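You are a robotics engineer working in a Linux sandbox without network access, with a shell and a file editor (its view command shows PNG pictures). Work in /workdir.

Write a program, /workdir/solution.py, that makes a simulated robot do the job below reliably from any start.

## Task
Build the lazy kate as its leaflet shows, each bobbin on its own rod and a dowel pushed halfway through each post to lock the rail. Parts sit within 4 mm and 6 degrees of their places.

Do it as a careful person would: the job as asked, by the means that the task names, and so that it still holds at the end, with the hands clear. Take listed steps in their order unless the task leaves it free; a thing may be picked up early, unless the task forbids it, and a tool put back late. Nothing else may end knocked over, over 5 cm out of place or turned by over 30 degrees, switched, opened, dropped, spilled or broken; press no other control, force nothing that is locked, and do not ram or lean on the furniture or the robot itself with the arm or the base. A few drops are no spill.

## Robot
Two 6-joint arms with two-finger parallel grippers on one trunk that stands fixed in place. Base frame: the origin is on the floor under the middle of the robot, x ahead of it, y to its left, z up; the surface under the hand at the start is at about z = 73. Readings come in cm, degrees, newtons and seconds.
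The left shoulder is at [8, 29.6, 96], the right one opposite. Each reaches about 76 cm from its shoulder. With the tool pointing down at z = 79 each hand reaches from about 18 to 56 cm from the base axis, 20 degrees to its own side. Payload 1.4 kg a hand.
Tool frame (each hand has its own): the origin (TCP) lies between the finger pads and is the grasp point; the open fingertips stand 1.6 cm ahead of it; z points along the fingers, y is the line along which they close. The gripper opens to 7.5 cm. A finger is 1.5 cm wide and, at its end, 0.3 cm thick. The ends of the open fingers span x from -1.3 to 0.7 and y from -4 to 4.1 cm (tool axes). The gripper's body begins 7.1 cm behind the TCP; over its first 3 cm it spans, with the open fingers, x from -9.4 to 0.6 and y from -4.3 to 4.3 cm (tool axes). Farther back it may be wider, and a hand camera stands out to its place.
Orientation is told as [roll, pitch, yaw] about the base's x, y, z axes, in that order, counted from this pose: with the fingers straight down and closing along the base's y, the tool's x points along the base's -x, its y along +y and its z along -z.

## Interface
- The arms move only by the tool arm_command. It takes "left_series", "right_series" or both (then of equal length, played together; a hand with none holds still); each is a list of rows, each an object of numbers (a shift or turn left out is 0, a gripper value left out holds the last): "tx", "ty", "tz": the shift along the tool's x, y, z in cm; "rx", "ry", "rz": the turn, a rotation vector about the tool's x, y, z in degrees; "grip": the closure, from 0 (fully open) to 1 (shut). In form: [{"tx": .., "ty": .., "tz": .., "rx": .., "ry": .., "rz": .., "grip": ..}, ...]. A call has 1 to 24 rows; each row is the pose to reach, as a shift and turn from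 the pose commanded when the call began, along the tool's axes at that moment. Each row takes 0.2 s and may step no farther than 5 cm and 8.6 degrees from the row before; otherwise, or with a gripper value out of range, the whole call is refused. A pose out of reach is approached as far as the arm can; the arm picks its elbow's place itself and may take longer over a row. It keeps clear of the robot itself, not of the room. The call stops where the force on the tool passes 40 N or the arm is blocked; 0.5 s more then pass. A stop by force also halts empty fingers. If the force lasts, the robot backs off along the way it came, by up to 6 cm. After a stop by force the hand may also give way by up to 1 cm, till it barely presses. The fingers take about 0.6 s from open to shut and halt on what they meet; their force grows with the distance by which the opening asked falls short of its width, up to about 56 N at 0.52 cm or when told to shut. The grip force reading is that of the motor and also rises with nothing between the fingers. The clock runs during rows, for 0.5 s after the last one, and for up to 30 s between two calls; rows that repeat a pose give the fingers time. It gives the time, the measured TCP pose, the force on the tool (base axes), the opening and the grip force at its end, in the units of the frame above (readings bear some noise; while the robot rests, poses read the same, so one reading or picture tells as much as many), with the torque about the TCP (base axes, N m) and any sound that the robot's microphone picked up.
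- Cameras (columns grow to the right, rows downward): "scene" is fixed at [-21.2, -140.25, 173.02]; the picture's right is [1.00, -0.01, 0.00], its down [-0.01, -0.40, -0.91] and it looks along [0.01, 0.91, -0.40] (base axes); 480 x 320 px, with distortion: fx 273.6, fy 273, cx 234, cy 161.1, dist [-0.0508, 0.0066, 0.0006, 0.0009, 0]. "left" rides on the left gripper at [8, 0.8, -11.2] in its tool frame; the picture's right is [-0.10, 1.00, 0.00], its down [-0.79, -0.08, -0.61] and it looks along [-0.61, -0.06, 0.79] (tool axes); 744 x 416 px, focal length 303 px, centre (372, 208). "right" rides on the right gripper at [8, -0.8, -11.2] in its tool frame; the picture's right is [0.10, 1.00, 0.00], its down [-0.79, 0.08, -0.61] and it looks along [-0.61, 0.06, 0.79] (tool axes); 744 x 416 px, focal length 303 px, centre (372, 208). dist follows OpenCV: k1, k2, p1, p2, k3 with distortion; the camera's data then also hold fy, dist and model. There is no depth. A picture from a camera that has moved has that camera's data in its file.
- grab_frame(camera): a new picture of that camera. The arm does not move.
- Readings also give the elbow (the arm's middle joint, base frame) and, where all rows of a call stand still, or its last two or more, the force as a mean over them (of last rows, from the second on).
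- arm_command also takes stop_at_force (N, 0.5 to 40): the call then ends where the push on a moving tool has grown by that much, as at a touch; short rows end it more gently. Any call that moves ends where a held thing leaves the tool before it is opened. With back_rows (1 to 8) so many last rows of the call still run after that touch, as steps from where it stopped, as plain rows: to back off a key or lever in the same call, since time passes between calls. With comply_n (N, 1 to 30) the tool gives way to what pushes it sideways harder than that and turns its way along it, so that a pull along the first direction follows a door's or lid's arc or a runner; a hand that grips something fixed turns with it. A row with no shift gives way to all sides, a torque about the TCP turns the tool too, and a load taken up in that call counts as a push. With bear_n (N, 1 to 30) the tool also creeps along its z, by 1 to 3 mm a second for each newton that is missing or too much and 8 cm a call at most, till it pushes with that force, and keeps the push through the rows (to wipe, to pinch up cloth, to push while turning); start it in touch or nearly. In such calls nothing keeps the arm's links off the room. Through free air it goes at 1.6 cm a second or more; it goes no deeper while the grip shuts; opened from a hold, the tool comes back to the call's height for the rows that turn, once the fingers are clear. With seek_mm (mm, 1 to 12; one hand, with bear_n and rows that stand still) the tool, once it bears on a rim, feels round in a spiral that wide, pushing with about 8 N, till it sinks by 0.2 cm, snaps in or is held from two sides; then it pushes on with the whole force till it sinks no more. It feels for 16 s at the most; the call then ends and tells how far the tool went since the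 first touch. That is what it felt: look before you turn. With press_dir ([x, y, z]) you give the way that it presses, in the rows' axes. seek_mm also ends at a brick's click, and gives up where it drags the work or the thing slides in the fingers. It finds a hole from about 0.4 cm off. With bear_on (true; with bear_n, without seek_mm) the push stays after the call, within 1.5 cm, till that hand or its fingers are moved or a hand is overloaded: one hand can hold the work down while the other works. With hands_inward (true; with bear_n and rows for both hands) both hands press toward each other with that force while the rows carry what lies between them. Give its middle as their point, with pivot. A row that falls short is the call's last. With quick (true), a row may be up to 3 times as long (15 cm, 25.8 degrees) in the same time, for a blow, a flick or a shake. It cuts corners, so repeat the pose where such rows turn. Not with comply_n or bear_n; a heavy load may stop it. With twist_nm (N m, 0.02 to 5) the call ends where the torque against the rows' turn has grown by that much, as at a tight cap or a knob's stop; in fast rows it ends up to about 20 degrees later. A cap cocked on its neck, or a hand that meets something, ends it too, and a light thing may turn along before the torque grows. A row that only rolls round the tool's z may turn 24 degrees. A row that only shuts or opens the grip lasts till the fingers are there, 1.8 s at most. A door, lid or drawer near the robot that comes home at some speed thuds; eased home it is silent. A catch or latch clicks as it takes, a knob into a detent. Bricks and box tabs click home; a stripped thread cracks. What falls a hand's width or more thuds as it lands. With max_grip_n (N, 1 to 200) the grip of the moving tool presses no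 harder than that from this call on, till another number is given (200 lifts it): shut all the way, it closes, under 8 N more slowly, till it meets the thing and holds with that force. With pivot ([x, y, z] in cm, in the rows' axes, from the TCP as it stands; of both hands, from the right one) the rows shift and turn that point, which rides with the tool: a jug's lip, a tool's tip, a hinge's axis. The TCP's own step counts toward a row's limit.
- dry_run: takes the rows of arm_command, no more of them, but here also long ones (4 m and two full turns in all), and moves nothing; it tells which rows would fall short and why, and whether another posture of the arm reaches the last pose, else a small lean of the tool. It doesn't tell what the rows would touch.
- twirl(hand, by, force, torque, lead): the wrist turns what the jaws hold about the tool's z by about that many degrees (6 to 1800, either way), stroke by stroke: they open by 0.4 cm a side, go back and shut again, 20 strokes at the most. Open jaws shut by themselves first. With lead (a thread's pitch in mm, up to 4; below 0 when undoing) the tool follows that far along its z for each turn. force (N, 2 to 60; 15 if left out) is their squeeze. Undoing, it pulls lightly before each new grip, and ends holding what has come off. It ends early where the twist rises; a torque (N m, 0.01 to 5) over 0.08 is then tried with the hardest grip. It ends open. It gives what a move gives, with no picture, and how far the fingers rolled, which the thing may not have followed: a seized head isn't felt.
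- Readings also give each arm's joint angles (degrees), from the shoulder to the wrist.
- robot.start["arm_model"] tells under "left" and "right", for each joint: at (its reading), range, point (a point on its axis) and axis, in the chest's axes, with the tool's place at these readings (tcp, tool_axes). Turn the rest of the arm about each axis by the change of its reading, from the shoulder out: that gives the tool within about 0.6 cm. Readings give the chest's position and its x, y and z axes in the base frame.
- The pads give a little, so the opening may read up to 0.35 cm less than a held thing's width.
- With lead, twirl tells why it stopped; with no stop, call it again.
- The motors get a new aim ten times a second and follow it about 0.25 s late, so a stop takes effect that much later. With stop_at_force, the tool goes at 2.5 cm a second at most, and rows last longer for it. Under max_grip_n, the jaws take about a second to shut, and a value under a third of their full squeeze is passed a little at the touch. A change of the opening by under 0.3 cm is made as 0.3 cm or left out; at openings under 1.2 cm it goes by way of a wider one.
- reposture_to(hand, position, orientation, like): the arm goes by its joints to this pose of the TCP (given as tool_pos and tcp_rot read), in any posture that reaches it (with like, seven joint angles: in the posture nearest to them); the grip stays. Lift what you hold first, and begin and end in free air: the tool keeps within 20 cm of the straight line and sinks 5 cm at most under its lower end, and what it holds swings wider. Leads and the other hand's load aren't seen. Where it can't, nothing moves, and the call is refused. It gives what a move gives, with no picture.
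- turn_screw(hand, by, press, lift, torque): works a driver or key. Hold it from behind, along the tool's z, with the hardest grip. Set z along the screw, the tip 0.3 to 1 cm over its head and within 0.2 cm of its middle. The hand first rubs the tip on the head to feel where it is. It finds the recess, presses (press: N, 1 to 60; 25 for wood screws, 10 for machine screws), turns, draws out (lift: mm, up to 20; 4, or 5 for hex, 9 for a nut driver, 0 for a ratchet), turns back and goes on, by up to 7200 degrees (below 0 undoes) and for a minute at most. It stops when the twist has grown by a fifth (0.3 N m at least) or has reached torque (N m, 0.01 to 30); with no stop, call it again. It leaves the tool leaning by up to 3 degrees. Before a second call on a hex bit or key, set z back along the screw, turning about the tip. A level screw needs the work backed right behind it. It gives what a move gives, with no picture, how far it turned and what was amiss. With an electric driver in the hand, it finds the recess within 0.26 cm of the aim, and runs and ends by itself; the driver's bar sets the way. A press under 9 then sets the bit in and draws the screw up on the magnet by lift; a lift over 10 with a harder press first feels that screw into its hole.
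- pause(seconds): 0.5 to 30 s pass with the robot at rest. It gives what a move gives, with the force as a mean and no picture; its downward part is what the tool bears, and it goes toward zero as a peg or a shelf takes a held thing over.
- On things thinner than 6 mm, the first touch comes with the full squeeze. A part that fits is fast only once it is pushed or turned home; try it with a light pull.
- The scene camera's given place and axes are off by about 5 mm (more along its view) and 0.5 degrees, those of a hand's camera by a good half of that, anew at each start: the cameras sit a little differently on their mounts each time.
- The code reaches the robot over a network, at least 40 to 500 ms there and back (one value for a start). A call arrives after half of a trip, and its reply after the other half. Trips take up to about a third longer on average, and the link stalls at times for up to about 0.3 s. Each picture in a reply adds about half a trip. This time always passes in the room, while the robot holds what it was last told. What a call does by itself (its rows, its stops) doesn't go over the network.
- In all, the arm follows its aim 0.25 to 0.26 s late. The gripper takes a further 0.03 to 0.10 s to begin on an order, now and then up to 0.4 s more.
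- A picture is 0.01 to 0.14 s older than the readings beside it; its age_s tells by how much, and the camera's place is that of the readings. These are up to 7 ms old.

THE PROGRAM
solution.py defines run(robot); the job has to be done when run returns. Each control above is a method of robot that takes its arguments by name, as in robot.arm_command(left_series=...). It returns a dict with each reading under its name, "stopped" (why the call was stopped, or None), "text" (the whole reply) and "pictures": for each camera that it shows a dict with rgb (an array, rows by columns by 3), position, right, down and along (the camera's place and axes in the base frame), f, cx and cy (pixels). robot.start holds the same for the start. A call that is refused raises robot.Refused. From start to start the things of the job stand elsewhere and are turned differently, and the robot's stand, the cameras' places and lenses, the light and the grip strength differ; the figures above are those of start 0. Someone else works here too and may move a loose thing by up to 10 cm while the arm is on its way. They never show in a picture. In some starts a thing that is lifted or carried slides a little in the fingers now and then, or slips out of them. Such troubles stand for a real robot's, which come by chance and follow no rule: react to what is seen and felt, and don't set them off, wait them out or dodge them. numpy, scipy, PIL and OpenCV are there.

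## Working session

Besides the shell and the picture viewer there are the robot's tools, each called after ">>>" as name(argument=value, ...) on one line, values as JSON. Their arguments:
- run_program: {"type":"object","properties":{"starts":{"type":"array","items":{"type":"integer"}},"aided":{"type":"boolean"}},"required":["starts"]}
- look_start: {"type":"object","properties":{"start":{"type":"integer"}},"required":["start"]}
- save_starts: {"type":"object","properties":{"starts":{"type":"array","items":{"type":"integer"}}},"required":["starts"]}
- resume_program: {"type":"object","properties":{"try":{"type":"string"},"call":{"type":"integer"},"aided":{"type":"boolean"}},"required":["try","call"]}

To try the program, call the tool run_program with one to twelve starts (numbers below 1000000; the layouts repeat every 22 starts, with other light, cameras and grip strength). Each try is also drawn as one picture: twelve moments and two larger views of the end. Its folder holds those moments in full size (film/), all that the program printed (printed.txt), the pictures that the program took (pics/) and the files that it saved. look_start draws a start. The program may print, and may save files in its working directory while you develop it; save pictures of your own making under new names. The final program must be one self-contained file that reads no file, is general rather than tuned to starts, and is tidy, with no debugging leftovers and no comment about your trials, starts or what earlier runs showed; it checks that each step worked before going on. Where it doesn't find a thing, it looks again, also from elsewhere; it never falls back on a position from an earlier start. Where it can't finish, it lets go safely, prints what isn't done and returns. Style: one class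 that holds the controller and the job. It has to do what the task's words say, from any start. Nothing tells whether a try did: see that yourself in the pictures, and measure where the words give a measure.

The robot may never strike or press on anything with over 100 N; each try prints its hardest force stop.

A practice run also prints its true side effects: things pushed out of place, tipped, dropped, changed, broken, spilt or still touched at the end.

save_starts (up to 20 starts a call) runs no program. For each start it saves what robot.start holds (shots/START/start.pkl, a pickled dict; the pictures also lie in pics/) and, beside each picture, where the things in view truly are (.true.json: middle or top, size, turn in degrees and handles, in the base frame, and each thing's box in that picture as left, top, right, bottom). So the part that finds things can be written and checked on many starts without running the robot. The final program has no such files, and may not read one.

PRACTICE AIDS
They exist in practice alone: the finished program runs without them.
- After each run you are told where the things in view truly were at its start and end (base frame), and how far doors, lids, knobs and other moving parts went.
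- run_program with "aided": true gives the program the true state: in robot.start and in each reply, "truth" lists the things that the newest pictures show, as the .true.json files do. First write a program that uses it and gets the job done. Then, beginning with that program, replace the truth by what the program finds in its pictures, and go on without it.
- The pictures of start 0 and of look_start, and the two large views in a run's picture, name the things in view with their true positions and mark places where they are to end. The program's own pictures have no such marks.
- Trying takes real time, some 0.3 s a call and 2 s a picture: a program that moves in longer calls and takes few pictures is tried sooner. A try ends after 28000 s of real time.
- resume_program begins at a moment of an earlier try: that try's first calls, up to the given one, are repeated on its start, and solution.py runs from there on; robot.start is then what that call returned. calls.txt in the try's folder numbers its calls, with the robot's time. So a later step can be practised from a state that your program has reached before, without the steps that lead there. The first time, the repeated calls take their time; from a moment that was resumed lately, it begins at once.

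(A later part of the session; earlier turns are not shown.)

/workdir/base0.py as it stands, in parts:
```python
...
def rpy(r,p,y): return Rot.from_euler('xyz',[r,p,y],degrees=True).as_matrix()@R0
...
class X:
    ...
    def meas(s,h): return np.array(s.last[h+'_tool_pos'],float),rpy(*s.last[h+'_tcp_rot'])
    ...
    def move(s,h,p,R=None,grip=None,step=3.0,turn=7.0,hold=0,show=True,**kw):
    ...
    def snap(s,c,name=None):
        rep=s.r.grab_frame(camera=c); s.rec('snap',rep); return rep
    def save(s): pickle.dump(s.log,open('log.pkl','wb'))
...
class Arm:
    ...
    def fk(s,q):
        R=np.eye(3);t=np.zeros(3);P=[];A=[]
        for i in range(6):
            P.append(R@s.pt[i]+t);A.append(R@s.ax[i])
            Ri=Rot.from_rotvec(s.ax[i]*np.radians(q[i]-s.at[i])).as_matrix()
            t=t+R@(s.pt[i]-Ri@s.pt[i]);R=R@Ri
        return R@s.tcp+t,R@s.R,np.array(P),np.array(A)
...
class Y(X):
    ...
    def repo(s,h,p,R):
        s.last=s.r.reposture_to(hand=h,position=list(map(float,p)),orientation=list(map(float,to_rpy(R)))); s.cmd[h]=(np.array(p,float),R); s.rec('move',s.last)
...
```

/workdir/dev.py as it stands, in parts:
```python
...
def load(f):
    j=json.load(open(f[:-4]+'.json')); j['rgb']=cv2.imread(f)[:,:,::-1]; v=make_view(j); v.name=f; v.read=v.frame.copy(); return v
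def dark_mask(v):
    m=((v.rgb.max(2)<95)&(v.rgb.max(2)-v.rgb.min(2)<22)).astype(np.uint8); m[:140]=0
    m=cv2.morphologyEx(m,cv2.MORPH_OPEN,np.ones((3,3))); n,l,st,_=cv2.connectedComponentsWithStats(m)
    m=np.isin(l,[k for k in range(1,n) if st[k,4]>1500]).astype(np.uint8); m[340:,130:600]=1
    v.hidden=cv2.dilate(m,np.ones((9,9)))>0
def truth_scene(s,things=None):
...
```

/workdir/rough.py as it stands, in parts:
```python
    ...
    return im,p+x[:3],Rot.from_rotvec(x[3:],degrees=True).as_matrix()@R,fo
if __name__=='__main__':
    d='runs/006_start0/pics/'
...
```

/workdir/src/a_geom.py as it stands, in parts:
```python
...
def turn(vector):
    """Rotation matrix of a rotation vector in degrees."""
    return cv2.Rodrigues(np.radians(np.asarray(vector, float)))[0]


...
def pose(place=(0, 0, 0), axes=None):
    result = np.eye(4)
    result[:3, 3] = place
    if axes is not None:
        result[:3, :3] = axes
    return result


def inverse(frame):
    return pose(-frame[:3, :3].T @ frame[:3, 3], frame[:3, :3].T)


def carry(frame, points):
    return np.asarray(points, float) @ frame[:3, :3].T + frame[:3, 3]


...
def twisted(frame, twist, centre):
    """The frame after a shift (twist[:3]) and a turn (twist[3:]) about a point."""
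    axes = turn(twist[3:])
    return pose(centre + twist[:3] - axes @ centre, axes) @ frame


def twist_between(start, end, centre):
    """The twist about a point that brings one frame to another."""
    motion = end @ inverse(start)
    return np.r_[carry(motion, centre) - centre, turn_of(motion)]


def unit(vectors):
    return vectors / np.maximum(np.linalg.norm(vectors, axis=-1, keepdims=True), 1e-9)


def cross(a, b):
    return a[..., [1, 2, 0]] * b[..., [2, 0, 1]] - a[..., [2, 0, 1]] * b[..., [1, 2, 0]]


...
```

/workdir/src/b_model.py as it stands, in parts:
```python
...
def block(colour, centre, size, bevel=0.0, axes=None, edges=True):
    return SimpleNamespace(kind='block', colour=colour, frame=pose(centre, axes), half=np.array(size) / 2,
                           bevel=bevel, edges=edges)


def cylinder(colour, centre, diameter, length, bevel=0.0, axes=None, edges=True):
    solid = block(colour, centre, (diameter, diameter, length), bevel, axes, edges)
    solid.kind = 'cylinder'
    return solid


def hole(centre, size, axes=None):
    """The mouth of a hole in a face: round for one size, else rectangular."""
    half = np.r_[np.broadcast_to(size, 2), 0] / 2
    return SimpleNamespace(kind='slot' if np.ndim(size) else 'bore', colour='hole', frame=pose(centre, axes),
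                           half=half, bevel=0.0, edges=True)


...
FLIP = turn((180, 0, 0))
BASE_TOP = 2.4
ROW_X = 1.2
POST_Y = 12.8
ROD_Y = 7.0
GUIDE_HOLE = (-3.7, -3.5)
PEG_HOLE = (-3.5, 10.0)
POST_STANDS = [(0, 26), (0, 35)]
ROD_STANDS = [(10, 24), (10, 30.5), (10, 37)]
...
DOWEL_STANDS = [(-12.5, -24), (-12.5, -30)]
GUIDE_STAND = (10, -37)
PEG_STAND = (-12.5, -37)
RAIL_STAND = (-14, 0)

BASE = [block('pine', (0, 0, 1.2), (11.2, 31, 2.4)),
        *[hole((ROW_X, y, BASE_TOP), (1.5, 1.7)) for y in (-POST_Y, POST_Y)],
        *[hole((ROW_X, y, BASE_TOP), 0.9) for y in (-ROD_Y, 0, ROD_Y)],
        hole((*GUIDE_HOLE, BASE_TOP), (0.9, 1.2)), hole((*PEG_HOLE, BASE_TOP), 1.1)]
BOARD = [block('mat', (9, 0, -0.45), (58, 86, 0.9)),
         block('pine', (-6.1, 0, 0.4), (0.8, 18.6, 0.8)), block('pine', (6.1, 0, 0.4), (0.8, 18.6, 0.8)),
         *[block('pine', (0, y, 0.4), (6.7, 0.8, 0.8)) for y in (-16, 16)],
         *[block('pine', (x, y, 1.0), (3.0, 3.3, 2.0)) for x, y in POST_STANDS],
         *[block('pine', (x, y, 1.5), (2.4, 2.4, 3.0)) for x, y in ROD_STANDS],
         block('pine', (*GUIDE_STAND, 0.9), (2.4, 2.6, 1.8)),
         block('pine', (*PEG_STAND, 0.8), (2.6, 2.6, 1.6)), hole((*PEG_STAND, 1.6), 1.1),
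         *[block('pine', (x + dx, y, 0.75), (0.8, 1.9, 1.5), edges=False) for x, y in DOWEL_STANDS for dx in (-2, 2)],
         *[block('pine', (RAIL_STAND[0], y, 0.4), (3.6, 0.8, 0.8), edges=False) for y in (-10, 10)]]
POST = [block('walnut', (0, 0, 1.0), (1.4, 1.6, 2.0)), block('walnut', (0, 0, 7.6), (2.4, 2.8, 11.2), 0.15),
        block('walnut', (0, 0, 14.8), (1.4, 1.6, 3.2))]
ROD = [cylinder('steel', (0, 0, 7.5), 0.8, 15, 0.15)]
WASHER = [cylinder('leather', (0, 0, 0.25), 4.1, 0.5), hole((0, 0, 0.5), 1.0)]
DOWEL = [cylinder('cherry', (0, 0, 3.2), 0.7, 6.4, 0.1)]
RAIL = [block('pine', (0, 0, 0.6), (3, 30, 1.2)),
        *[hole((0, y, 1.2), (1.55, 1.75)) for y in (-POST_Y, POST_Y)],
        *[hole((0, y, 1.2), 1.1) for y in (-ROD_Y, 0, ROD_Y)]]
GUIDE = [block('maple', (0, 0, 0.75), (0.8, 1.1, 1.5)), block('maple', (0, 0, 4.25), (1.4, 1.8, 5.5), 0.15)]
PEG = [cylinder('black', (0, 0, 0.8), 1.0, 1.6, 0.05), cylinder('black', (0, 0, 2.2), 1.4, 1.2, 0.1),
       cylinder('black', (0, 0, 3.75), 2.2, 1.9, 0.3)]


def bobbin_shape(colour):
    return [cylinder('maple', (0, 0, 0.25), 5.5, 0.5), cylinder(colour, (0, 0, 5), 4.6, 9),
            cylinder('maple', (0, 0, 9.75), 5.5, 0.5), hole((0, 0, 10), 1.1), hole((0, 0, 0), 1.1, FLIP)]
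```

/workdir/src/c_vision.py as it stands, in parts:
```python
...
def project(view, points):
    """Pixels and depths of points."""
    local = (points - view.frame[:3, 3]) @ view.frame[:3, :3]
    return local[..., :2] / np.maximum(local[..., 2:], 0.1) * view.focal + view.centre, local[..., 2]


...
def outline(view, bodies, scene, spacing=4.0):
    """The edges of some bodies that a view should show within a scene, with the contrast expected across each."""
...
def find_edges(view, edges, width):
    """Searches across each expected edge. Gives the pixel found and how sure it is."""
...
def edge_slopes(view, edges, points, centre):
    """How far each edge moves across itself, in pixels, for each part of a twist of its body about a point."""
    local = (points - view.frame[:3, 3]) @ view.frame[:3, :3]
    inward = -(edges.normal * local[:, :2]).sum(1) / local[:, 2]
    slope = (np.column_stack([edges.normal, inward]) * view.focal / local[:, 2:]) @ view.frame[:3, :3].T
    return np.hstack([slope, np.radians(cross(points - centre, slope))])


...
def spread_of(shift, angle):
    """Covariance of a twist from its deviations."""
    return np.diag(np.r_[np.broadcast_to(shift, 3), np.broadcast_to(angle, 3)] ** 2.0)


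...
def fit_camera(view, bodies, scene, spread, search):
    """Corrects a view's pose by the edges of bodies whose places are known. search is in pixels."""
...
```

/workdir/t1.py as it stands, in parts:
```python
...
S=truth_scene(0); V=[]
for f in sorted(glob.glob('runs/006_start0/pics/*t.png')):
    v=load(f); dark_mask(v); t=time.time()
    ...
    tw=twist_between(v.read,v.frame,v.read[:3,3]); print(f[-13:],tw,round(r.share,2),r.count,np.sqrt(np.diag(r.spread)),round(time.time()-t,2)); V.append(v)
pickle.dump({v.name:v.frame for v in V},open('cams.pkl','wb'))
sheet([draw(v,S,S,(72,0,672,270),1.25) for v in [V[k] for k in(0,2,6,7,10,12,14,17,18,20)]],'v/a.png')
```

View /workdir/v/a.png

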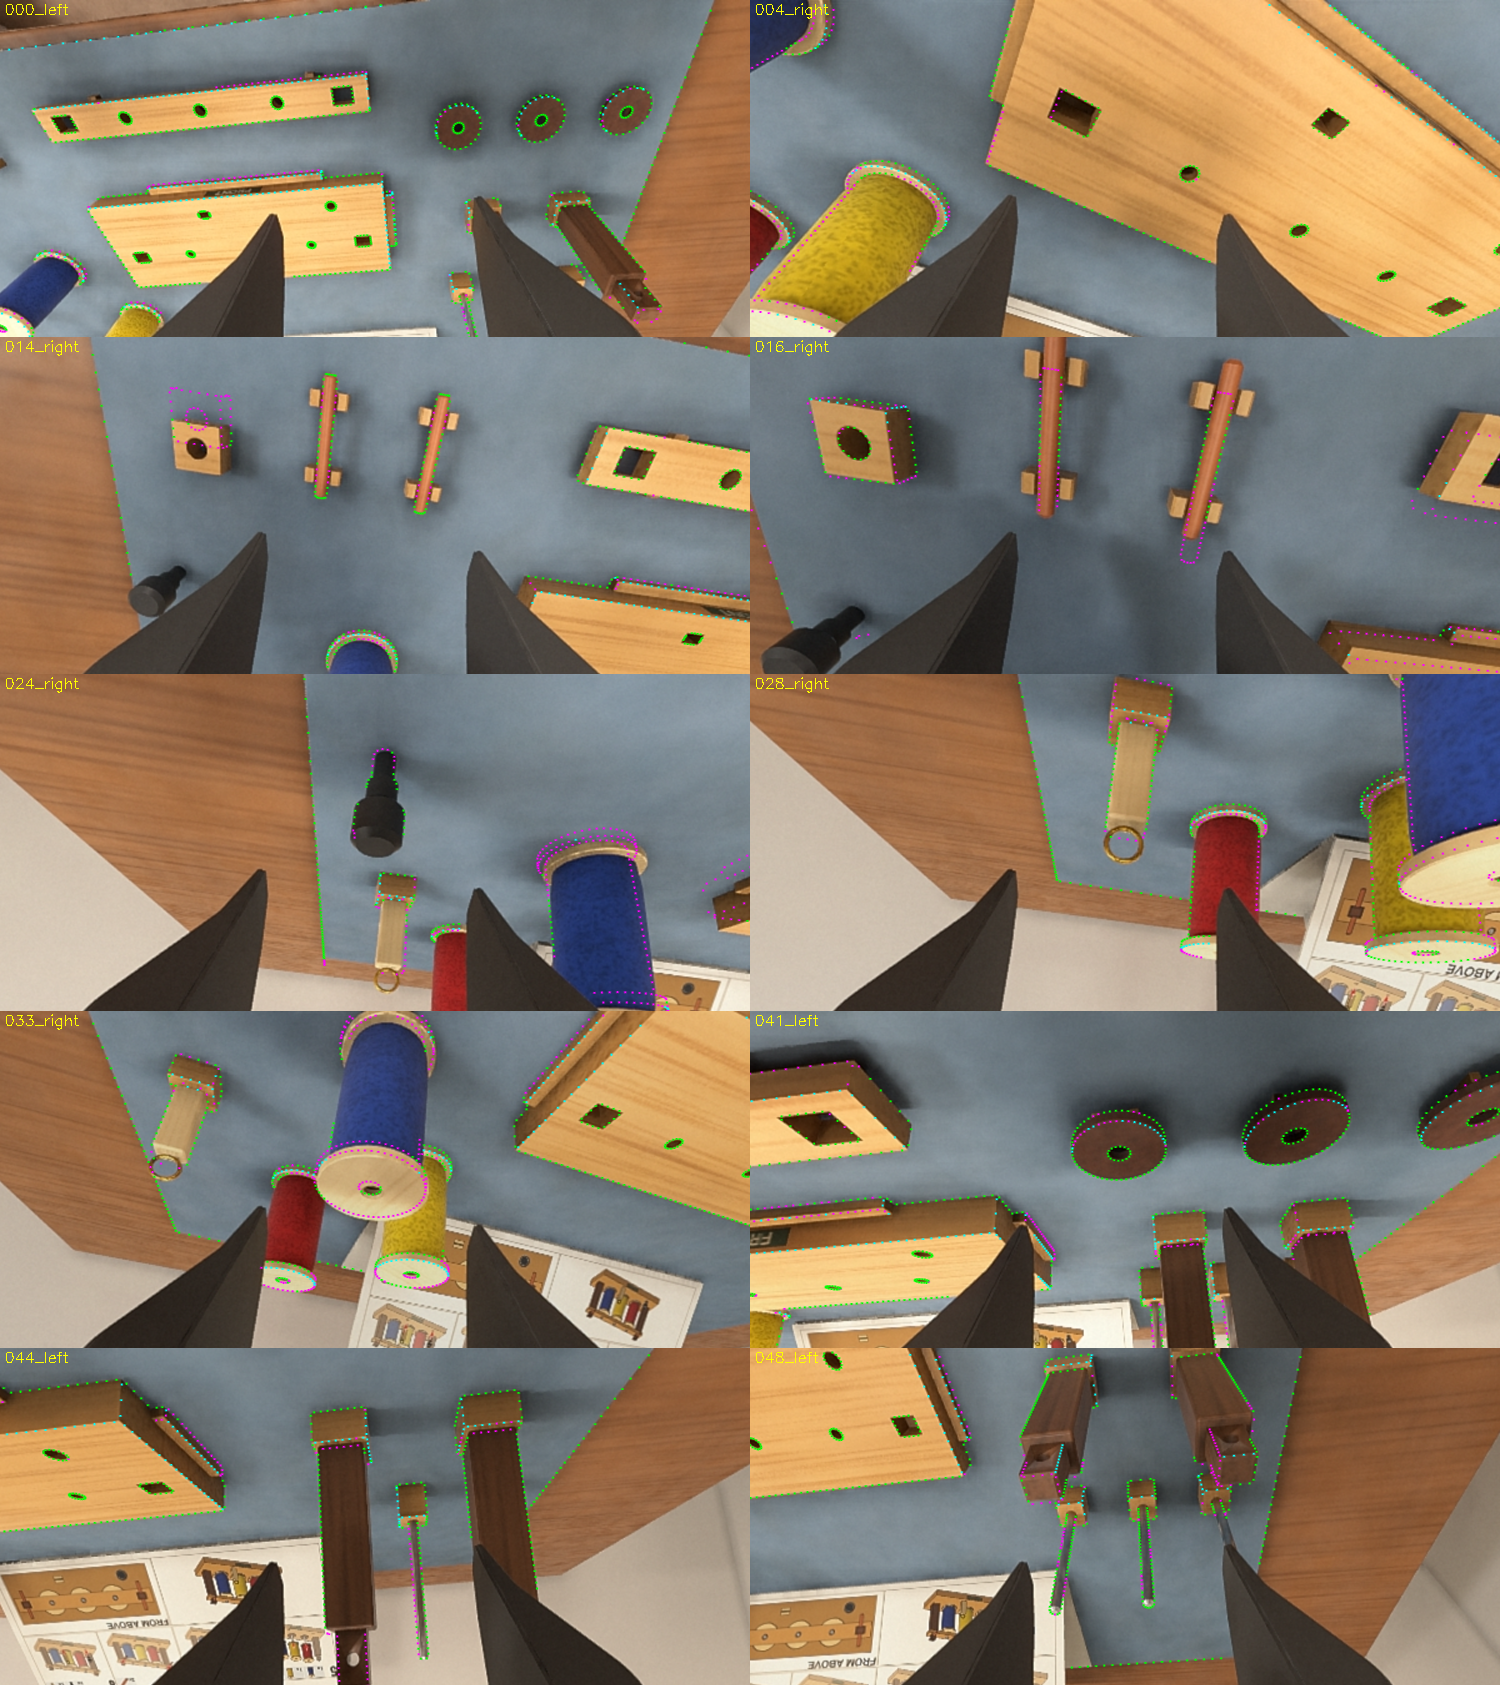

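```bash
cd /workdir; sed -i 's/^PEG_STAND = .*/PEG_STAND = (-10.5, -37)/' src/b_model.py; cat > ba.py <<'E'
from dev import *
def bundle(items,free,iters=(6,4,3,2,2),sig=0.25,verbose=True):
    """items: list of (view, scene, bodies used, prior frame); free: list of (label, solid, mask6)"""
    idx={id(s):k for k,(l,s,m) in enumerate(free)}; start=[(s.frame[:3,3].copy(),s.half.copy()) for l,s,m in free]
    loose=[]
    for v,S,B,g in items:
        for b in B:
            if getattr(b,'loose',None) is not None and not any(b is o for o in loose): loose.append(b)
    lidx={id(b):k for k,b in enumerate(loose)}; l0=[b.frame.copy() for b in loose]
    nv=len(items); n=6*(nv+len(free)+len(loose))
    for width in iters:
        H=np.zeros((n,n)); g=np.zeros(n)
        for k,(v,S,B,guess) in enumerate(items):
            e=outline(v,B,S,3.0)
            if len(e.points)<5: H[6*k:6*k+6,6*k:6*k+6]+=np.eye(6); continue
            px,sure=find_edges(v,e,width); miss=((px-project(v,e.points)[0])*e.normal).sum(1)
            sc=max(0.8,width*.45); w=np.clip((sure-.2)/.35,0,1)*np.array([1,.5,1.5])[e.kind]/(1+(miss/sc)**2)**2
            Jm=np.zeros((len(miss),n)); sl=edge_slopes(v,e,e.points,v.frame[:3,3]); Jm[:,6*k:6*k+6]=-sl
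            for o,si in set(zip(e.owner,e.solid)):
                s=S[o].solids[si]; m=(e.owner==o)&(e.solid==si)
                if id(S[o]) in lidx:
                    c=6*(nv+len(free)+lidx[id(S[o])]); Jm[m,c:c+6]=edge_slopes(v,e,e.points,S[o].frame[:3,3])[m]
                if id(s) not in idx: continue
                F=S[o].frame@s.frame; u=np.clip(carry(inverse(F),e.points[m])/np.maximum(s.half,1e-6),-1,1); gl=sl[m,:3]@F[:3,:3]
                dh=gl*u
                if s.kind in('cylinder','bore'): dh[:,0]+=dh[:,1]; dh[:,1]=0
                if s.kind in('bore','slot'): dh[:,2]=0
                c=6*(nv+idx[id(s)]); Jm[m,c:c+3]=sl[m,:3]@S[o].frame[:3,:3]; Jm[m,c+3:c+6]=dh
            H+=Jm.T@(Jm*w[:,None]); g+=Jm.T@(w*miss)
            H[6*k:6*k+6,6*k:6*k+6]+=np.diag([1,1,1,.1,.1,.1])
        for k,(l,s,m) in enumerate(free):
            c=6*(nv+k); wi=np.where(np.array(m)>0,1/sig**2,1e8); H[c:c+6,c:c+6]+=np.diag(wi); g[c:c+6]-=wi*np.r_[s.frame[:3,3]-start[k][0],s.half-start[k][1]]
        for k,b in enumerate(loose):
            c=6*(nv+len(free)+k); wi=1/np.array(b.loose,float)**2; H[c:c+6,c:c+6]+=np.diag(wi); g[c:c+6]-=wi*twist_between(l0[k],b.frame,l0[k][:3,3])
        C=np.linalg.inv(H); d=C@g
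        for k,(v,S,B,guess) in enumerate(items): v.frame=twisted(v.frame,d[6*k:6*k+6],v.frame[:3,3])
        for k,(l,s,m) in enumerate(free):
            c=6*(nv+k); s.frame[:3,3]+=d[c:c+3]; s.half+=d[c+3:c+6]
            if s.kind in('cylinder','bore'): s.half[1]=s.half[0]
        for k,b in enumerate(loose):
            c=6*(nv+len(free)+k); b.frame=twisted(b.frame,d[c:c+6],b.frame[:3,3])
    if verbose:
      for k,(l,s,m) in enumerate(free):
        c=6*(nv+k); print(f'{l:9s} {s.kind:8s} c',s.frame[:3,3],'size',2*s.half,'z',(s.frame[2,3]+np.array([-1,1])*s.half[2]),'sd',np.sqrt(np.diag(C)[c:c+6]).max().round(2))
def all_free(extra=()):
    F=[]
    for nm,L in dict(base=BASE,board=BOARD,post=POST,rod=ROD,washer=WASHER,dowel=DOWEL,rail=RAIL,guide=GUIDE,peg=PEG,**dict(extra)).items():
        for k,s in enumerate(L):
            if not s.edges: continue
            m=[1,1,1,1,1,1]
            if s.kind in('bore','slot'): m[2]=0
            if nm in('post','rod','washer','dowel','guide','peg','red','yellow','blue'): m[0]=m[1]=0
            if nm=='base' and k==0: m=[1,0,0,1,1,0]
            if nm=='rail' and k==0: m=[0,0,0,1,1,1]
            if nm=='board' and k==0: m=[1,1,0,1,1,0]
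            if nm in('dowel',): m[2]=0
            F.append((f'{nm}{k}',s,m))
    return F
if __name__=='__main__':
    S=truth_scene(0); items=[]; prev=None
    for b in S:
        if b.name in('blue','red','yellow','peg'): b.loose=[.05,.05,.001,.01,.01,.01]
    for f in sorted(glob.glob('runs/006_start0/pics/*t.png'))+sorted(glob.glob('runs/004_start0/pics/0*_right.png'))[1:]:
        v=load(f); dark_mask(v)
        if 'right' in f: v.frame=v.read@inverse(r0)@r1 if '000' not in f[-14:] else v.frame
        B=[b for b in S if not(b.name=='blue' and '033' in f)]
        r=fit_camera(v,B,S,spread_of(.5,1.5) if '000' not in f[-14:] else spread_of(1,3),30)
        if f.endswith('000_right.png'): r0,r1=v.read,v.frame
        if r.share>.55: items.append((v,S,B,v.frame))
        else: print('drop',f,r.share)
    bundle(items,all_free({b.name:b.solids for b in S if b.name in('blue','yellow')}),(7,6,5,4,3,2,2))
    pickle.dump({v.name:v.frame for v,_,_,_ in items},open('cams.pkl','wb'))
E
python3 ba.py
```

```text
base0     block    c [0.01 0.   1.2 ] size [11.21 31.    2.4 ] z [0.  2.4] sd 0.01
base1     slot     c [  1.2  -12.79   2.4 ] size [1.42 1.81 0.  ] z [2.4 2.4] sd 0.25
base2     slot     c [ 1.21 12.79  2.4 ] size [1.42 1.83 0.  ] z [2.4 2.4] sd 0.25
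base3     bore     c [ 1.2 -7.   2.4] size [0.77 0.77 0.  ] z [2.4 2.4] sd 0.25
base4     bore     c [ 1.2 -0.   2.4] size [0.78 0.78 0.  ] z [2.4 2.4] sd 0.25
base5     bore     c [1.2 7.  2.4] size [0.78 0.78 0.  ] z [2.4 2.4] sd 0.25
base6     slot     c [-3.69 -3.5   2.4 ] size [0.84 1.23 0.  ] z [2.4 2.4] sd 0.25
base7     bore     c [-3.5   9.99  2.4 ] size [1.03 1.03 0.  ] z [2.4 2.4] sd 0.25
board0    block    c [ 9.04  0.01 -0.45] size [58.03 85.93  0.9 ] z [-0.9  0. ] sd 0.02
board1    block    c [-6.1  -0.02  0.34] size [ 0.62 18.61  0.56] z [0.06 0.62] sd 0.04
board2    block    c [6.1 0.  0.4] size [ 0.8 18.6  0.8] z [0.  0.8] sd 0.25
board3    block    c [ -0.02 -15.97   0.35] size [6.7  0.74 0.61] z [0.05 0.65] sd 0.18
board4    block    c [ 0.   15.97  0.39] size [6.74 0.74 0.59] z [0.09 0.68] sd 0.18
board5    block    c [ 0.01 26.01  1.04] size [2.89 3.3  2.05] z [0.02 2.06] sd 0.02
board6    block    c [-0.02 35.    1.12] size [2.9  3.29 2.14] z [0.04 2.19] sd 0.02
board7    block    c [10.01 23.99  1.52] size [2.31 2.3  2.95] z [0.04 2.99] sd 0.02
board8    block    c [10.   30.51  1.52] size [2.3  2.32 2.94] z [0.05 2.99] sd 0.02
board9    block    c [10.01 37.02  1.52] size [2.29 2.29 2.95] z [0.04 2.99] sd 0.04
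board10   block    c [  9.95 -36.99   0.9 ] size [2.34 2.72 1.7 ] z [0.05 1.74] sd 0.03
board11   block    c [-10.92 -37.02   0.87] size [2.39 2.53 1.75] z [-0.01  1.74] sd 0.02
board12   bore     c [-10.94 -37.1    1.6 ] size [1.13 1.13 0.  ] z [1.6 1.6] sd 0.25
post0     block    c [0. 0. 1.] size [1.4 1.6 2. ] z [0. 2.] sd 0.25
post1     block    c [-0.   0.   7.4] size [ 2.35  2.75 11.16] z [ 1.82 12.98] sd 0.01
post2     block    c [ 0.   0.  14.8] size [1.41 1.8  2.82] z [13.4  16.21] sd 0.04
rod0      cylinder c [ 0.   -0.    7.48] size [ 0.77  0.77 14.95] z [ 0.01 14.96] sd 0.25
washer0   cylinder c [0.   0.   0.27] size [4.18 4.18 0.4 ] z [0.07 0.47] sd 0.25
washer1   bore     c [-0.  -0.   0.5] size [0.95 0.95 0.  ] z [0.5 0.5] sd 0.25
dowel0    cylinder c [-0.  -0.   3.2] size [0.69 0.69 6.35] z [0.03 6.37] sd 0.25
rail0     block    c [0.  0.  0.6] size [ 3.02 30.01  1.2 ] z [-0.   1.2] sd 0.01
rail1     slot     c [  0.01 -12.79   1.2 ] size [1.49 1.88 0.  ] z [1.2 1.2] sd 0.25
rail2     slot     c [ 0.   12.81  1.2 ] size [1.49 1.87 0.  ] z [1.2 1.2] sd 0.25
rail3     bore     c [ 0.   -6.99  1.2 ] size [1.06 1.06 0.  ] z [1.2 1.2] sd 0.25
rail4     bore     c [0.01 0.01 1.2 ] size [1.05 1.05 0.  ] z [1.2 1.2] sd 0.25
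rail5     bore     c [0.01 7.01 1.2 ] size [1.06 1.06 0.  ] z [1.2 1.2] sd 0.25
guide0    block    c [-0.    0.    0.74] size [0.88 1.09 1.48] z [-0.    1.48] sd 0.19
guide1    block    c [-0.   0.   4.1] size [1.36 1.8  4.95] z [1.63 6.58] sd 0.03
peg0      cylinder c [0.   0.   0.87] size [0.94 0.94 1.45] z [0.14 1.6 ] sd 0.25
peg1      cylinder c [-0.    0.    2.16] size [1.36 1.36 1.26] z [1.53 2.79] sd 0.25
peg2      cylinder c [-0.    0.    3.73] size [2.17 2.17 2.03] z [2.72 4.75] sd 0.25
yellow0   cylinder c [ 0.   -0.    0.34] size [5.57 5.57 0.44] z [0.12 0.56] sd 0.25
yellow1   cylinder c [-0.    0.    5.07] size [4.85 4.85 8.55] z [0.79 9.34] sd 0.25
yellow2   cylinder c [ 0.   -0.    9.73] size [5.58 5.58 0.51] z [9.47 9.98] sd 0.25
yellow3   bore     c [-0. -0. 10.] size [0.81 0.81 0.  ] z [10. 10.] sd 0.25
yellow4   bore     c [0. 0. 0.] size [1.1 1.1 0. ] z [0. 0.] sd 0.25
blue0     cylinder c [0.   0.   0.41] size [5.54 5.54 0.45] z [0.19 0.64] sd 0.25
blue1     cylinder c [-0.   -0.    5.07] size [4.8  4.8  8.51] z [0.82 9.33] sd 0.25
blue2     cylinder c [0.   0.   9.76] size [5.56 5.56 0.52] z [ 9.5  10.02] sd 0.25
blue3     bore     c [-0.  0. 10.] size [0.8 0.8 0. ] z [10. 10.] sd 0.25
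blue4     bore     c [0. 0. 0.] size [1.1 1.1 0. ] z [0. 0.] sd 0.25
```

```bash
cd /workdir; python3 - <<'E'
import re
s=open('src/b_model.py').read()
i=s.index('BASE = [block'); j=s.index('def bobbin_shape')
s=s[:i]+'''BASE = [block('pine', (0, 0, 1.2), (11.2, 31, 2.4)),
        *[hole((ROW_X, y, BASE_TOP), (1.42, 1.82)) for y in (-POST_Y, POST_Y)],
        *[hole((ROW_X, y, BASE_TOP), 0.78) for y in (-ROD_Y, 0, ROD_Y)],
        hole((*GUIDE_HOLE, BASE_TOP), (0.83, 1.23)), hole((*PEG_HOLE, BASE_TOP), 1.03)]
BOARD = [block('mat', (9, 0, -0.45), (58, 86, 0.9)),
         block('pine', (-6.05, 0, 0.3), (0.7, 18.6, 0.6)),
         *[block('pine', (0, y, 0.3), (6.7, 0.75, 0.6)) for y in (-15.97, 15.97)],
         *[block('pine', (x, y, 1.0), (2.9, 3.3, 2.0)) for x, y in POST_STANDS],
         *[block('pine', (x, y, 1.5), (2.3, 2.3, 3.0)) for x, y in ROD_STANDS],
         block('pine', (*GUIDE_STAND, 0.85), (2.3, 2.7, 1.7)),
         block('pine', (*PEG_STAND, 0.85), (2.5, 2.5, 1.7)), hole((*PEG_STAND, 1.7), 1.1),
         *[block('pine', (x + dx, y, 0.75), (0.8, 1.9, 1.5), edges=False) for x, y in DOWEL_STANDS for dx in (-2, 2)],
         *[block('pine', (RAIL_STAND[0], y, 0.4), (3.6, 0.8, 0.8), edges=False) for y in (-10, 10)]]
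POST = [block('walnut', (0, 0, 0.9), (1.4, 1.8, 1.8)), block('walnut', (0, 0, 7.4), (2.38, 2.78, 11.2), 0.15),
        block('walnut', (0, 0, 14.7), (1.4, 1.8, 3.4), 0.05)]
ROD = [cylinder('steel', (0, 0, 7.5), 0.78, 15, 0.15)]
WASHER = [cylinder('leather', (0, 0, 0.25), 4.18, 0.48), hole((0, 0, 0.5), 0.95)]
DOWEL = [cylinder('cherry', (0, 0, 3.2), 0.7, 6.4, 0.1)]
RAIL = [block('pine', (0, 0, 0.6), (3, 30, 1.2)),
        *[hole((0, y, 1.2), (1.49, 1.88)) for y in (-POST_Y, POST_Y)],
        *[hole((0, y, 1.2), 1.06) for y in (-ROD_Y, 0, ROD_Y)]]
GUIDE = [block('maple', (0, 0, 0.75), (0.8, 1.2, 1.5)), block('maple', (0, 0, 4.05), (1.38, 1.8, 5.1), 0.15)]
PEG = [cylinder('black', (0, 0, 0.8), 0.97, 1.6, 0.1), cylinder('black', (0, 0, 2.15), 1.38, 1.3, 0.1),
       cylinder('black', (0, 0, 3.7), 2.18, 2.0, 0.3)]


def bobbin_shape(colour):
    return [cylinder('maple', (0, 0, 0.25), 5.58, 0.5), cylinder(colour, (0, 0, 5), 4.82, 9),
            cylinder('maple', (0, 0, 9.75), 5.58, 0.5), hole((0, 0, 10), 0.85), hole((0, 0, 0), 0.85, FLIP)]


'''
s=s.replace('PEG_STAND = (-10.5, -37)','PEG_STAND = (-11, -37)')
open('src/b_model.py','w').write(s)
E
cat > t2.py <<'E'
from dev import *
from kin0 import Arm,J
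from lib0 import rpy
from scipy.optimize import least_squares
C=pickle.load(open('cams.pkl','rb')); d=pickle.load(open('shots/0/start.pkl','rb'))
for h in('left','right'):
    a=Arm(d['arm_model'][h]); D=[]
    for run in('006_start0','004_start0'):
        L=pickle.load(open(f'runs/{run}/log.pkl','rb')); fs=sorted(glob.glob(f'runs/{run}/pics/*_{h}.png'))[1:]; k=0
        for i,(kind,r,c,p) in enumerate(L):
            if kind=='snap' and h in p:
                f=fs[k];k+=1; m=L[i-1][1]; q=np.array(m[h+'_joint angles'])[J]
                qp=np.array(L[i-2 if L[i-2][0]=='move' else i-3][1][h+'_joint angles'])[J] if i>1 else q
                if f in C: D.append((q,load(f).read,C[f],np.sign(q-qp),f,pose(m[h+'_tool_pos'],rpy(*m[h+'_tcp_rot']))))
    print(h,'mount',np.mean([inverse(x[5])@x[1] for x in D],0).round(4).tolist())
    def res(x,mode):
        out=[]
        for q,rd,tr,sg,f,_ in D:
            p,R,P,A=a.fk(q); T=pose(p,R)
            masses=[(1,(P[1]+P[2])/2,1.5),(2,(P[2]+P[3])/2,1.0),(3,P[4],.45),(5,P[5]+R[:,2]*2,.9)]
            tau=np.array([sum(np.cross(c-P[j],[0,0,-9.8*m])@A[j]/100 for k,c,m in masses if k>=j) for j in range(6)])
            dq=x[:6]+(x[12:18]*tau if mode>0 else 0)+(x[18:24]*sg if mode>1 else 0)
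            p2,R2,_,_=a.fk(q+dq); pred=pose(p2,R2)@inverse(T)@rd@pose(x[6:9],turn(x[9:12]))
            out.append(twist_between(pred,tr,pred[:3,3])*[3,3,3,1,1,1])
        return np.r_[np.ravel(out)*10,x[:6]/3,x[6:9]/.25,x[9:12]/.3,x[12:]/1]
    for mode in(0,1,2):
        x=least_squares(res,np.zeros(24),args=(mode,)).x; r=res(x,mode)[:-24].reshape(-1,6)/10/[3,3,3,1,1,1]
        print(mode,len(D),'off',x[:6],'mount',x[6:12],'flex',x[12:18],'lash',x[18:],'rms',r.std(0))
        if mode==1: print(r)
E
python3 t2.py
```

```text
left mount [[-0.0976, -0.7877, -0.6083, 7.9627], [0.9952, -0.0772, -0.0597, 0.7869], [0.0001, -0.6112, 0.7915, -11.1112], [0.0, 0.0, 0.0, 1.0]]
0 12 off [-0.202  0.249 -0.204 -0.105 -1.179 -0.01 ] mount [ 0.106  0.083 -0.066 -0.364  0.377  0.234] flex [0. 0. 0. 0. 0. 0.] lash [0. 0. 0. 0. 0. 0.] rms [0.056 0.066 0.074 0.255 0.272 0.092]
1 12 off [-0.207 -0.551 -0.617 -0.113 -0.893  0.002] mount [ 0.071 -0.092  0.037 -0.433  0.139  0.079] flex [-0.     0.087  0.007  0.951  1.044  0.   ] lash [0. 0. 0. 0. 0. 0.] rms [0.031 0.068 0.041 0.24  0.134 0.083]
[[-0.068  0.1   -0.021 -0.175 -0.089  0.128]
 [ 0.023  0.004 -0.047 -0.324 -0.374  0.083]
 [ 0.01   0.075 -0.013 -0.095 -0.005  0.036]
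 [-0.009 -0.031 -0.004 -0.159 -0.079 -0.046]
 [-0.02   0.094 -0.003 -0.125 -0.122  0.038]
 [ 0.002  0.063  0.055 -0.317  0.068 -0.102]
 [ 0.039 -0.109 -0.02   0.127  0.142 -0.104]
 [ 0.038 -0.001  0.057 -0.027 -0.093 -0.04 ]
 [-0.027  0.01  -0.004  0.282  0.082  0.099]
 [-0.041 -0.115  0.086  0.266  0.039 -0.129]
 [-0.03  -0.034 -0.013  0.365 -0.195 -0.004]
 [-0.02  -0.01  -0.054  0.327 -0.013  0.076]]
2 12 off [-0.194 -0.666 -0.399 -0.057 -0.963 -0.008] mount [ 0.08  -0.085  0.052 -0.481  0.207  0.127] flex [ 0.     0.102 -0.038  0.941  0.754 -0.   ] lash [-0.041 -0.046 -0.046  0.024 -0.027  0.001] rms [0.024 0.068 0.038 0.229 0.135 0.063]
right mount [[0.0974, -0.7874, -0.6087, 8.0513], [0.9952, 0.0767, 0.06, -0.7776], [-0.0005, -0.6117, 0.7911, -11.1721], [0.0, 0.0, 0.0, 1.0]]
0 19 off [ 0.692  0.025  0.407 -0.449  1.798 -2.624] mount [ 0.33   0.288  0.978 -0.344  0.047 -0.207] flex [0. 0. 0. 0. 0. 0.] lash [0. 0. 0. 0. 0. 0.] rms [0.152 0.151 0.133 0.395 0.281 0.122]
1 19 off [ 0.686 -0.307 -0.441 -0.625  1.966 -2.598] mount [ 0.389  0.148  1.078 -0.225  0.192 -0.085] flex [-0.     0.009  0.157  0.614 -0.591 -0.   ] lash [0. 0. 0. 0. 0. 0.] rms [0.141 0.127 0.134 0.332 0.143 0.132]
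[[ 0.066  0.097 -0.018 -0.23   0.076  0.021]
 [ 0.261  0.04  -0.102 -0.51   0.037 -0.116]
 [ 0.288  0.052 -0.157 -0.429 -0.132  0.12 ]
 [ 0.081  0.11  -0.071 -0.411 -0.195  0.052]
 [ 0.006  0.018  0.041  0.015  0.088 -0.236]
 [-0.13   0.102  0.186  0.082 -0.006 -0.034]
 [ 0.175  0.154  0.065 -0.403 -0.032 -0.165]
 [-0.094  0.032 -0.     0.461  0.093 -0.063]
 [-0.084  0.147  0.002  0.291 -0.006 -0.004]
 [-0.135 -0.026 -0.077  0.449 -0.177 -0.13 ]
 [-0.124 -0.097  0.027  0.36  -0.26  -0.089]
 [-0.218 -0.166 -0.144  0.516 -0.534 -0.13 ]
 [ 0.043  0.1    0.069  0.089 -0.055  0.05 ]
 [-0.112  0.239 -0.067 -0.336 -0.111 -0.034]
 [ 0.129  0.166 -0.098 -0.206 -0.022  0.022]
 [ 0.013  0.108  0.011 -0.14  -0.092 -0.025]
 [-0.151 -0.134 -0.014  0.062 -0.064  0.064]
 [-0.127 -0.286  0.456 -0.455  0.01   0.346]
 [ 0.027  0.101 -0.084 -0.155 -0.096  0.208]]
2 19 off [ 0.68  -0.767  0.11  -0.651  1.858 -2.605] mount [ 0.368  0.174  1.094 -0.313  0.096 -0.156] flex [-0.     0.059  0.05   0.637 -0.682  0.   ] lash [-0.08  -0.204 -0.229 -0.173 -0.125 -0.098] rms [0.127 0.126 0.073 0.288 0.208 0.128]
```

```bash
cd /workdir; cat > t3.py <<'E'
from dev import *
from kin0 import Arm,J
from lib0 import rpy
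C=pickle.load(open('cams.pkl','rb')); d=pickle.load(open('shots/0/start.pkl','rb'))
def tw(ax,pt,c): return np.r_[np.radians(np.cross(ax,c-pt)),ax]
for h in('left','right'):
    a=Arm(d['arm_model'][h]); D=[]
    for run in('006_start0','004_start0'):
        L=pickle.load(open(f'runs/{run}/log.pkl','rb')); fs=sorted(glob.glob(f'runs/{run}/pics/*_{h}.png'))[1:]; k=0
        for i,(kind,r,c,p) in enumerate(L):
            if kind=='snap' and h in p:
                f=fs[k];k+=1; m=L[i-1][1]; q=np.array(m[h+'_joint angles'])[J]
                qp=np.array(L[i-2 if L[i-2][0]=='move' else i-3][1][h+'_joint angles'])[J] if i>1 else q
                if f in C: D.append((q,load(f).read,C[f],np.sign(q-qp)))
    def feats(q,rd,sg):
        p,R,P,A=a.fk(q); c=rd[:3,3]
        masses=[(1,(P[1]+P[2])/2,1.5),(2,(P[2]+P[3])/2,1.0),(3,P[4],.45),(5,P[5]+R[:,2]*2,.9)]
        M=[sum(np.cross(cc-P[j],[0,0,-9.8*m])/100 for k,cc,m in masses if k>=j) for j in range(6)]
        Jm=np.array([tw(A[j],P[j],c) for j in range(6)])
        F=dict(off=Jm*2,mount=np.array([np.r_[R[:,k],0,0,0]*.25 for k in range(3)]+[np.r_[0,0,0,R[:,k]]*.3 for k in range(3)]),
          flex=Jm*np.array([M[j]@A[j]*s for j,s in enumerate([.2,.2,.2,1,1,1])])[:,None],lash=Jm*sg[:,None]*.2,
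          baset=np.eye(6)[:3]*.7,baser=np.array([tw(e,P[0],c) for e in np.eye(3)[:2]]),
          sin=np.vstack([Jm*np.sin(np.radians(q-[30,40,70,60,90,0]))[:,None],Jm*(1-np.cos(np.radians(q-[30,40,70,60,90,0])))[:,None]])*1,
          links=np.array([np.r_[unit(P[j+1]-P[j]),0,0,0]*.3 for j in(1,2)]),
          bend=np.array([tw(M[j]-A[j]*(M[j]@A[j]),P[j],c)*s for j,s in enumerate([.1,.1,.2,1,1,1])]))
        return F
    Fs=[feats(q,rd,sg) for q,rd,tr,sg in D]; y=np.concatenate([twist_between(rd,tr,rd[:3,3]) for q,rd,tr,sg in D]); w=np.tile([20,20,20,8,8,8],len(D))
    for keys in(['off','mount','flex'],['off','mount','flex','baset'],['off','mount','flex','baset','baser'],['off','mount','flex','sin'],['off','mount','flex','baset','lash'],['off','mount','flex','baset','bend'],['off','mount','flex','baset','links'],['off','mount','flex','baset','sin'],list(Fs[0])):
        A=np.vstack([np.vstack([F[k] for k in keys]).T for F in Fs]); Aw=A*w[:,None]; H=Aw.T@Aw+np.eye(A.shape[1]); x=np.linalg.solve(H,Aw.T@(y*w))
        ev=((y-A@x)*w)@((y-A@x)*w)+x@x+np.linalg.slogdet(H)[1]
        loo=[]
        for k in range(len(D)):
            m=np.ones(len(y),bool); m[6*k:6*k+6]=0; xx=np.linalg.solve(Aw[m].T@Aw[m]+np.eye(A.shape[1]),Aw[m].T@(y*w)[m]); loo.append((y-A@xx)[~m])
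        print(h,keys[3:],round(ev),'loo',np.sqrt((np.array(loo)**2).mean(0)).round(2))
    i=0
    for k in keys: n=len(Fs[0][k]); print('   ',k,x[i:i+n].round(2)); i+=n
E
python3 t3.py
```

```text
left [] 183 loo [0.04 0.08 0.05 0.28 0.19 0.09]
left ['baset'] 193 loo [0.04 0.08 0.05 0.29 0.21 0.1 ]
left ['baset', 'baser'] 152 loo [0.04 0.08 0.03 0.09 0.19 0.1 ]
left ['sin'] 195 loo [0.04 0.07 0.06 0.29 0.17 0.15]
left ['baset', 'lash'] 204 loo [0.04 0.07 0.05 0.3  0.24 0.07]
left ['baset', 'bend'] 192 loo [0.05 0.08 0.05 0.29 0.2  0.09]
left ['baset', 'links'] 194 loo [0.04 0.08 0.05 0.29 0.21 0.09]
left ['baset', 'sin'] 206 loo [0.04 0.07 0.06 0.29 0.18 0.15]
left ['lash', 'baset', 'baser', 'sin', 'links', 'bend'] 178 loo [0.04 0.07 0.03 0.11 0.19 0.09]
    off [-0.12 -0.05  0.12 -0.33 -0.55 -0.02]
    mount [-0.33  0.02  0.25 -0.5  -0.59 -0.01]
    flex [ 0.    0.25  0.04  0.95  0.01 -0.  ]
    lash [-0.41 -0.13 -0.25 -0.01  0.   -0.09]
    baset [-0.11  0.09  0.01]
    baser [ 0.06 -0.94]
    sin [-0.12 -0.47 -0.5  -0.14 -0.23  0.09 -0.65 -0.63  0.01  0.13  0.21  0.08]
    links [-0.    0.56]
    bend [ 0.24 -0.03 -0.05 -0.11 -0.1   0.08]
right [] 728 loo [0.17 0.15 0.16 0.39 0.18 0.13]
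right ['baset'] 590 loo [0.09 0.14 0.17 0.39 0.18 0.12]
right ['baset', 'baser'] 473 loo [0.1  0.13 0.15 0.17 0.19 0.13]
right ['sin'] 742 loo [0.21 0.16 0.17 0.41 0.23 0.15]
right ['baset', 'lash'] 479 loo [0.08 0.14 0.11 0.35 0.23 0.13]
right ['baset', 'bend'] 593 loo [0.1  0.15 0.17 0.39 0.17 0.12]
right ['baset', 'links'] 593 loo [0.1  0.15 0.17 0.37 0.17 0.12]
right ['baset', 'sin'] 569 loo [0.13 0.15 0.17 0.41 0.19 0.13]
right ['lash', 'baset', 'baser', 'sin', 'links', 'bend'] 404 loo [0.12 0.13 0.11 0.21 0.19 0.15]
    off [ 0.18  0.41  0.4  -0.24  0.88 -1.47]
    mount [-2.87  1.02  2.6  -0.06 -0.99 -0.43]
    flex [ 0.   -0.5  -0.18  0.38  0.61  0.  ]
    lash [-0.23 -1.06 -0.72 -0.87 -0.27 -0.45]
    baset [-0.23  0.66 -0.5 ]
    baser [ 0.35 -0.84]
    sin [-0.12  0.52 -0.68 -0.61 -0.79  0.04 -0.88  0.27 -0.07 -0.01  1.22 -0.07]
    links [0.37 0.43]
    bend [ 0.41  0.74  0.15 -0.21 -0.41  0.18]
```

```bash
cd /workdir; cat base0.py > solution.py; cat >> solution.py <<'E'
def run(robot):
    t0=time.time()
    x=Y(robot)
    x.repo('left',[28,38,98],rpy(0,0,0)); x.repo('right',[38,-25,100],rpy(0,-80,0))
    for g in (0,.25,.5,.75,1,0):
        x.move('right',x.cmd['right'][0],grip=g,hold=4,show=False); print(g,x.last['right_finger_gap'],x.last['right_grip_force']); x.snap('right')
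    print('wall',time.time()-t0)
    for pl,rl,pr,rr in [([42,8,103],(0,-45,0),[44,-10,112],(0,-105,90)),([42,8,103],(0,-45,-90),[44,-14,112],(0,-105,90)),([30,8,100],(0,0,-90),[32,-14,108],(0,-100,90)),([30,8,100],(0,0,0),[34,-14,108],(0,-100,90))]:
        x.repo('left',pl,rpy(*rl))
        try: x.repo('right',pr,rpy(*rr))
        except robot.Refused as e: print(e); continue
        x.snap('right'); print(x.meas('left')[0],x.last['left_joint angles'],x.last['right_joint angles'])
    print('wall',time.time()-t0)
    x.repo('right',[38,-25,100],rpy(0,-30,0))
    h='left'; R=rpy(0,-35,-30); x.repo(h,[46,10,88],R)
    rng=np.random.default_rng(0)
    for k in range(6):
        T=np.array([46,10,88])+rng.normal(size=3)*.7; c=T.copy(); out=[]
        for i in range(8):
            x.move(h,c,hold=k%3*2,show=False); e=x.meas(h)[0]-T; out.append((e*10).round(1).tolist())
            if k>=3: c=c-0.6*e
        print(k,out)
    print('wall',time.time()-t0)
    x.save()
E
```

```text
(no output)
```

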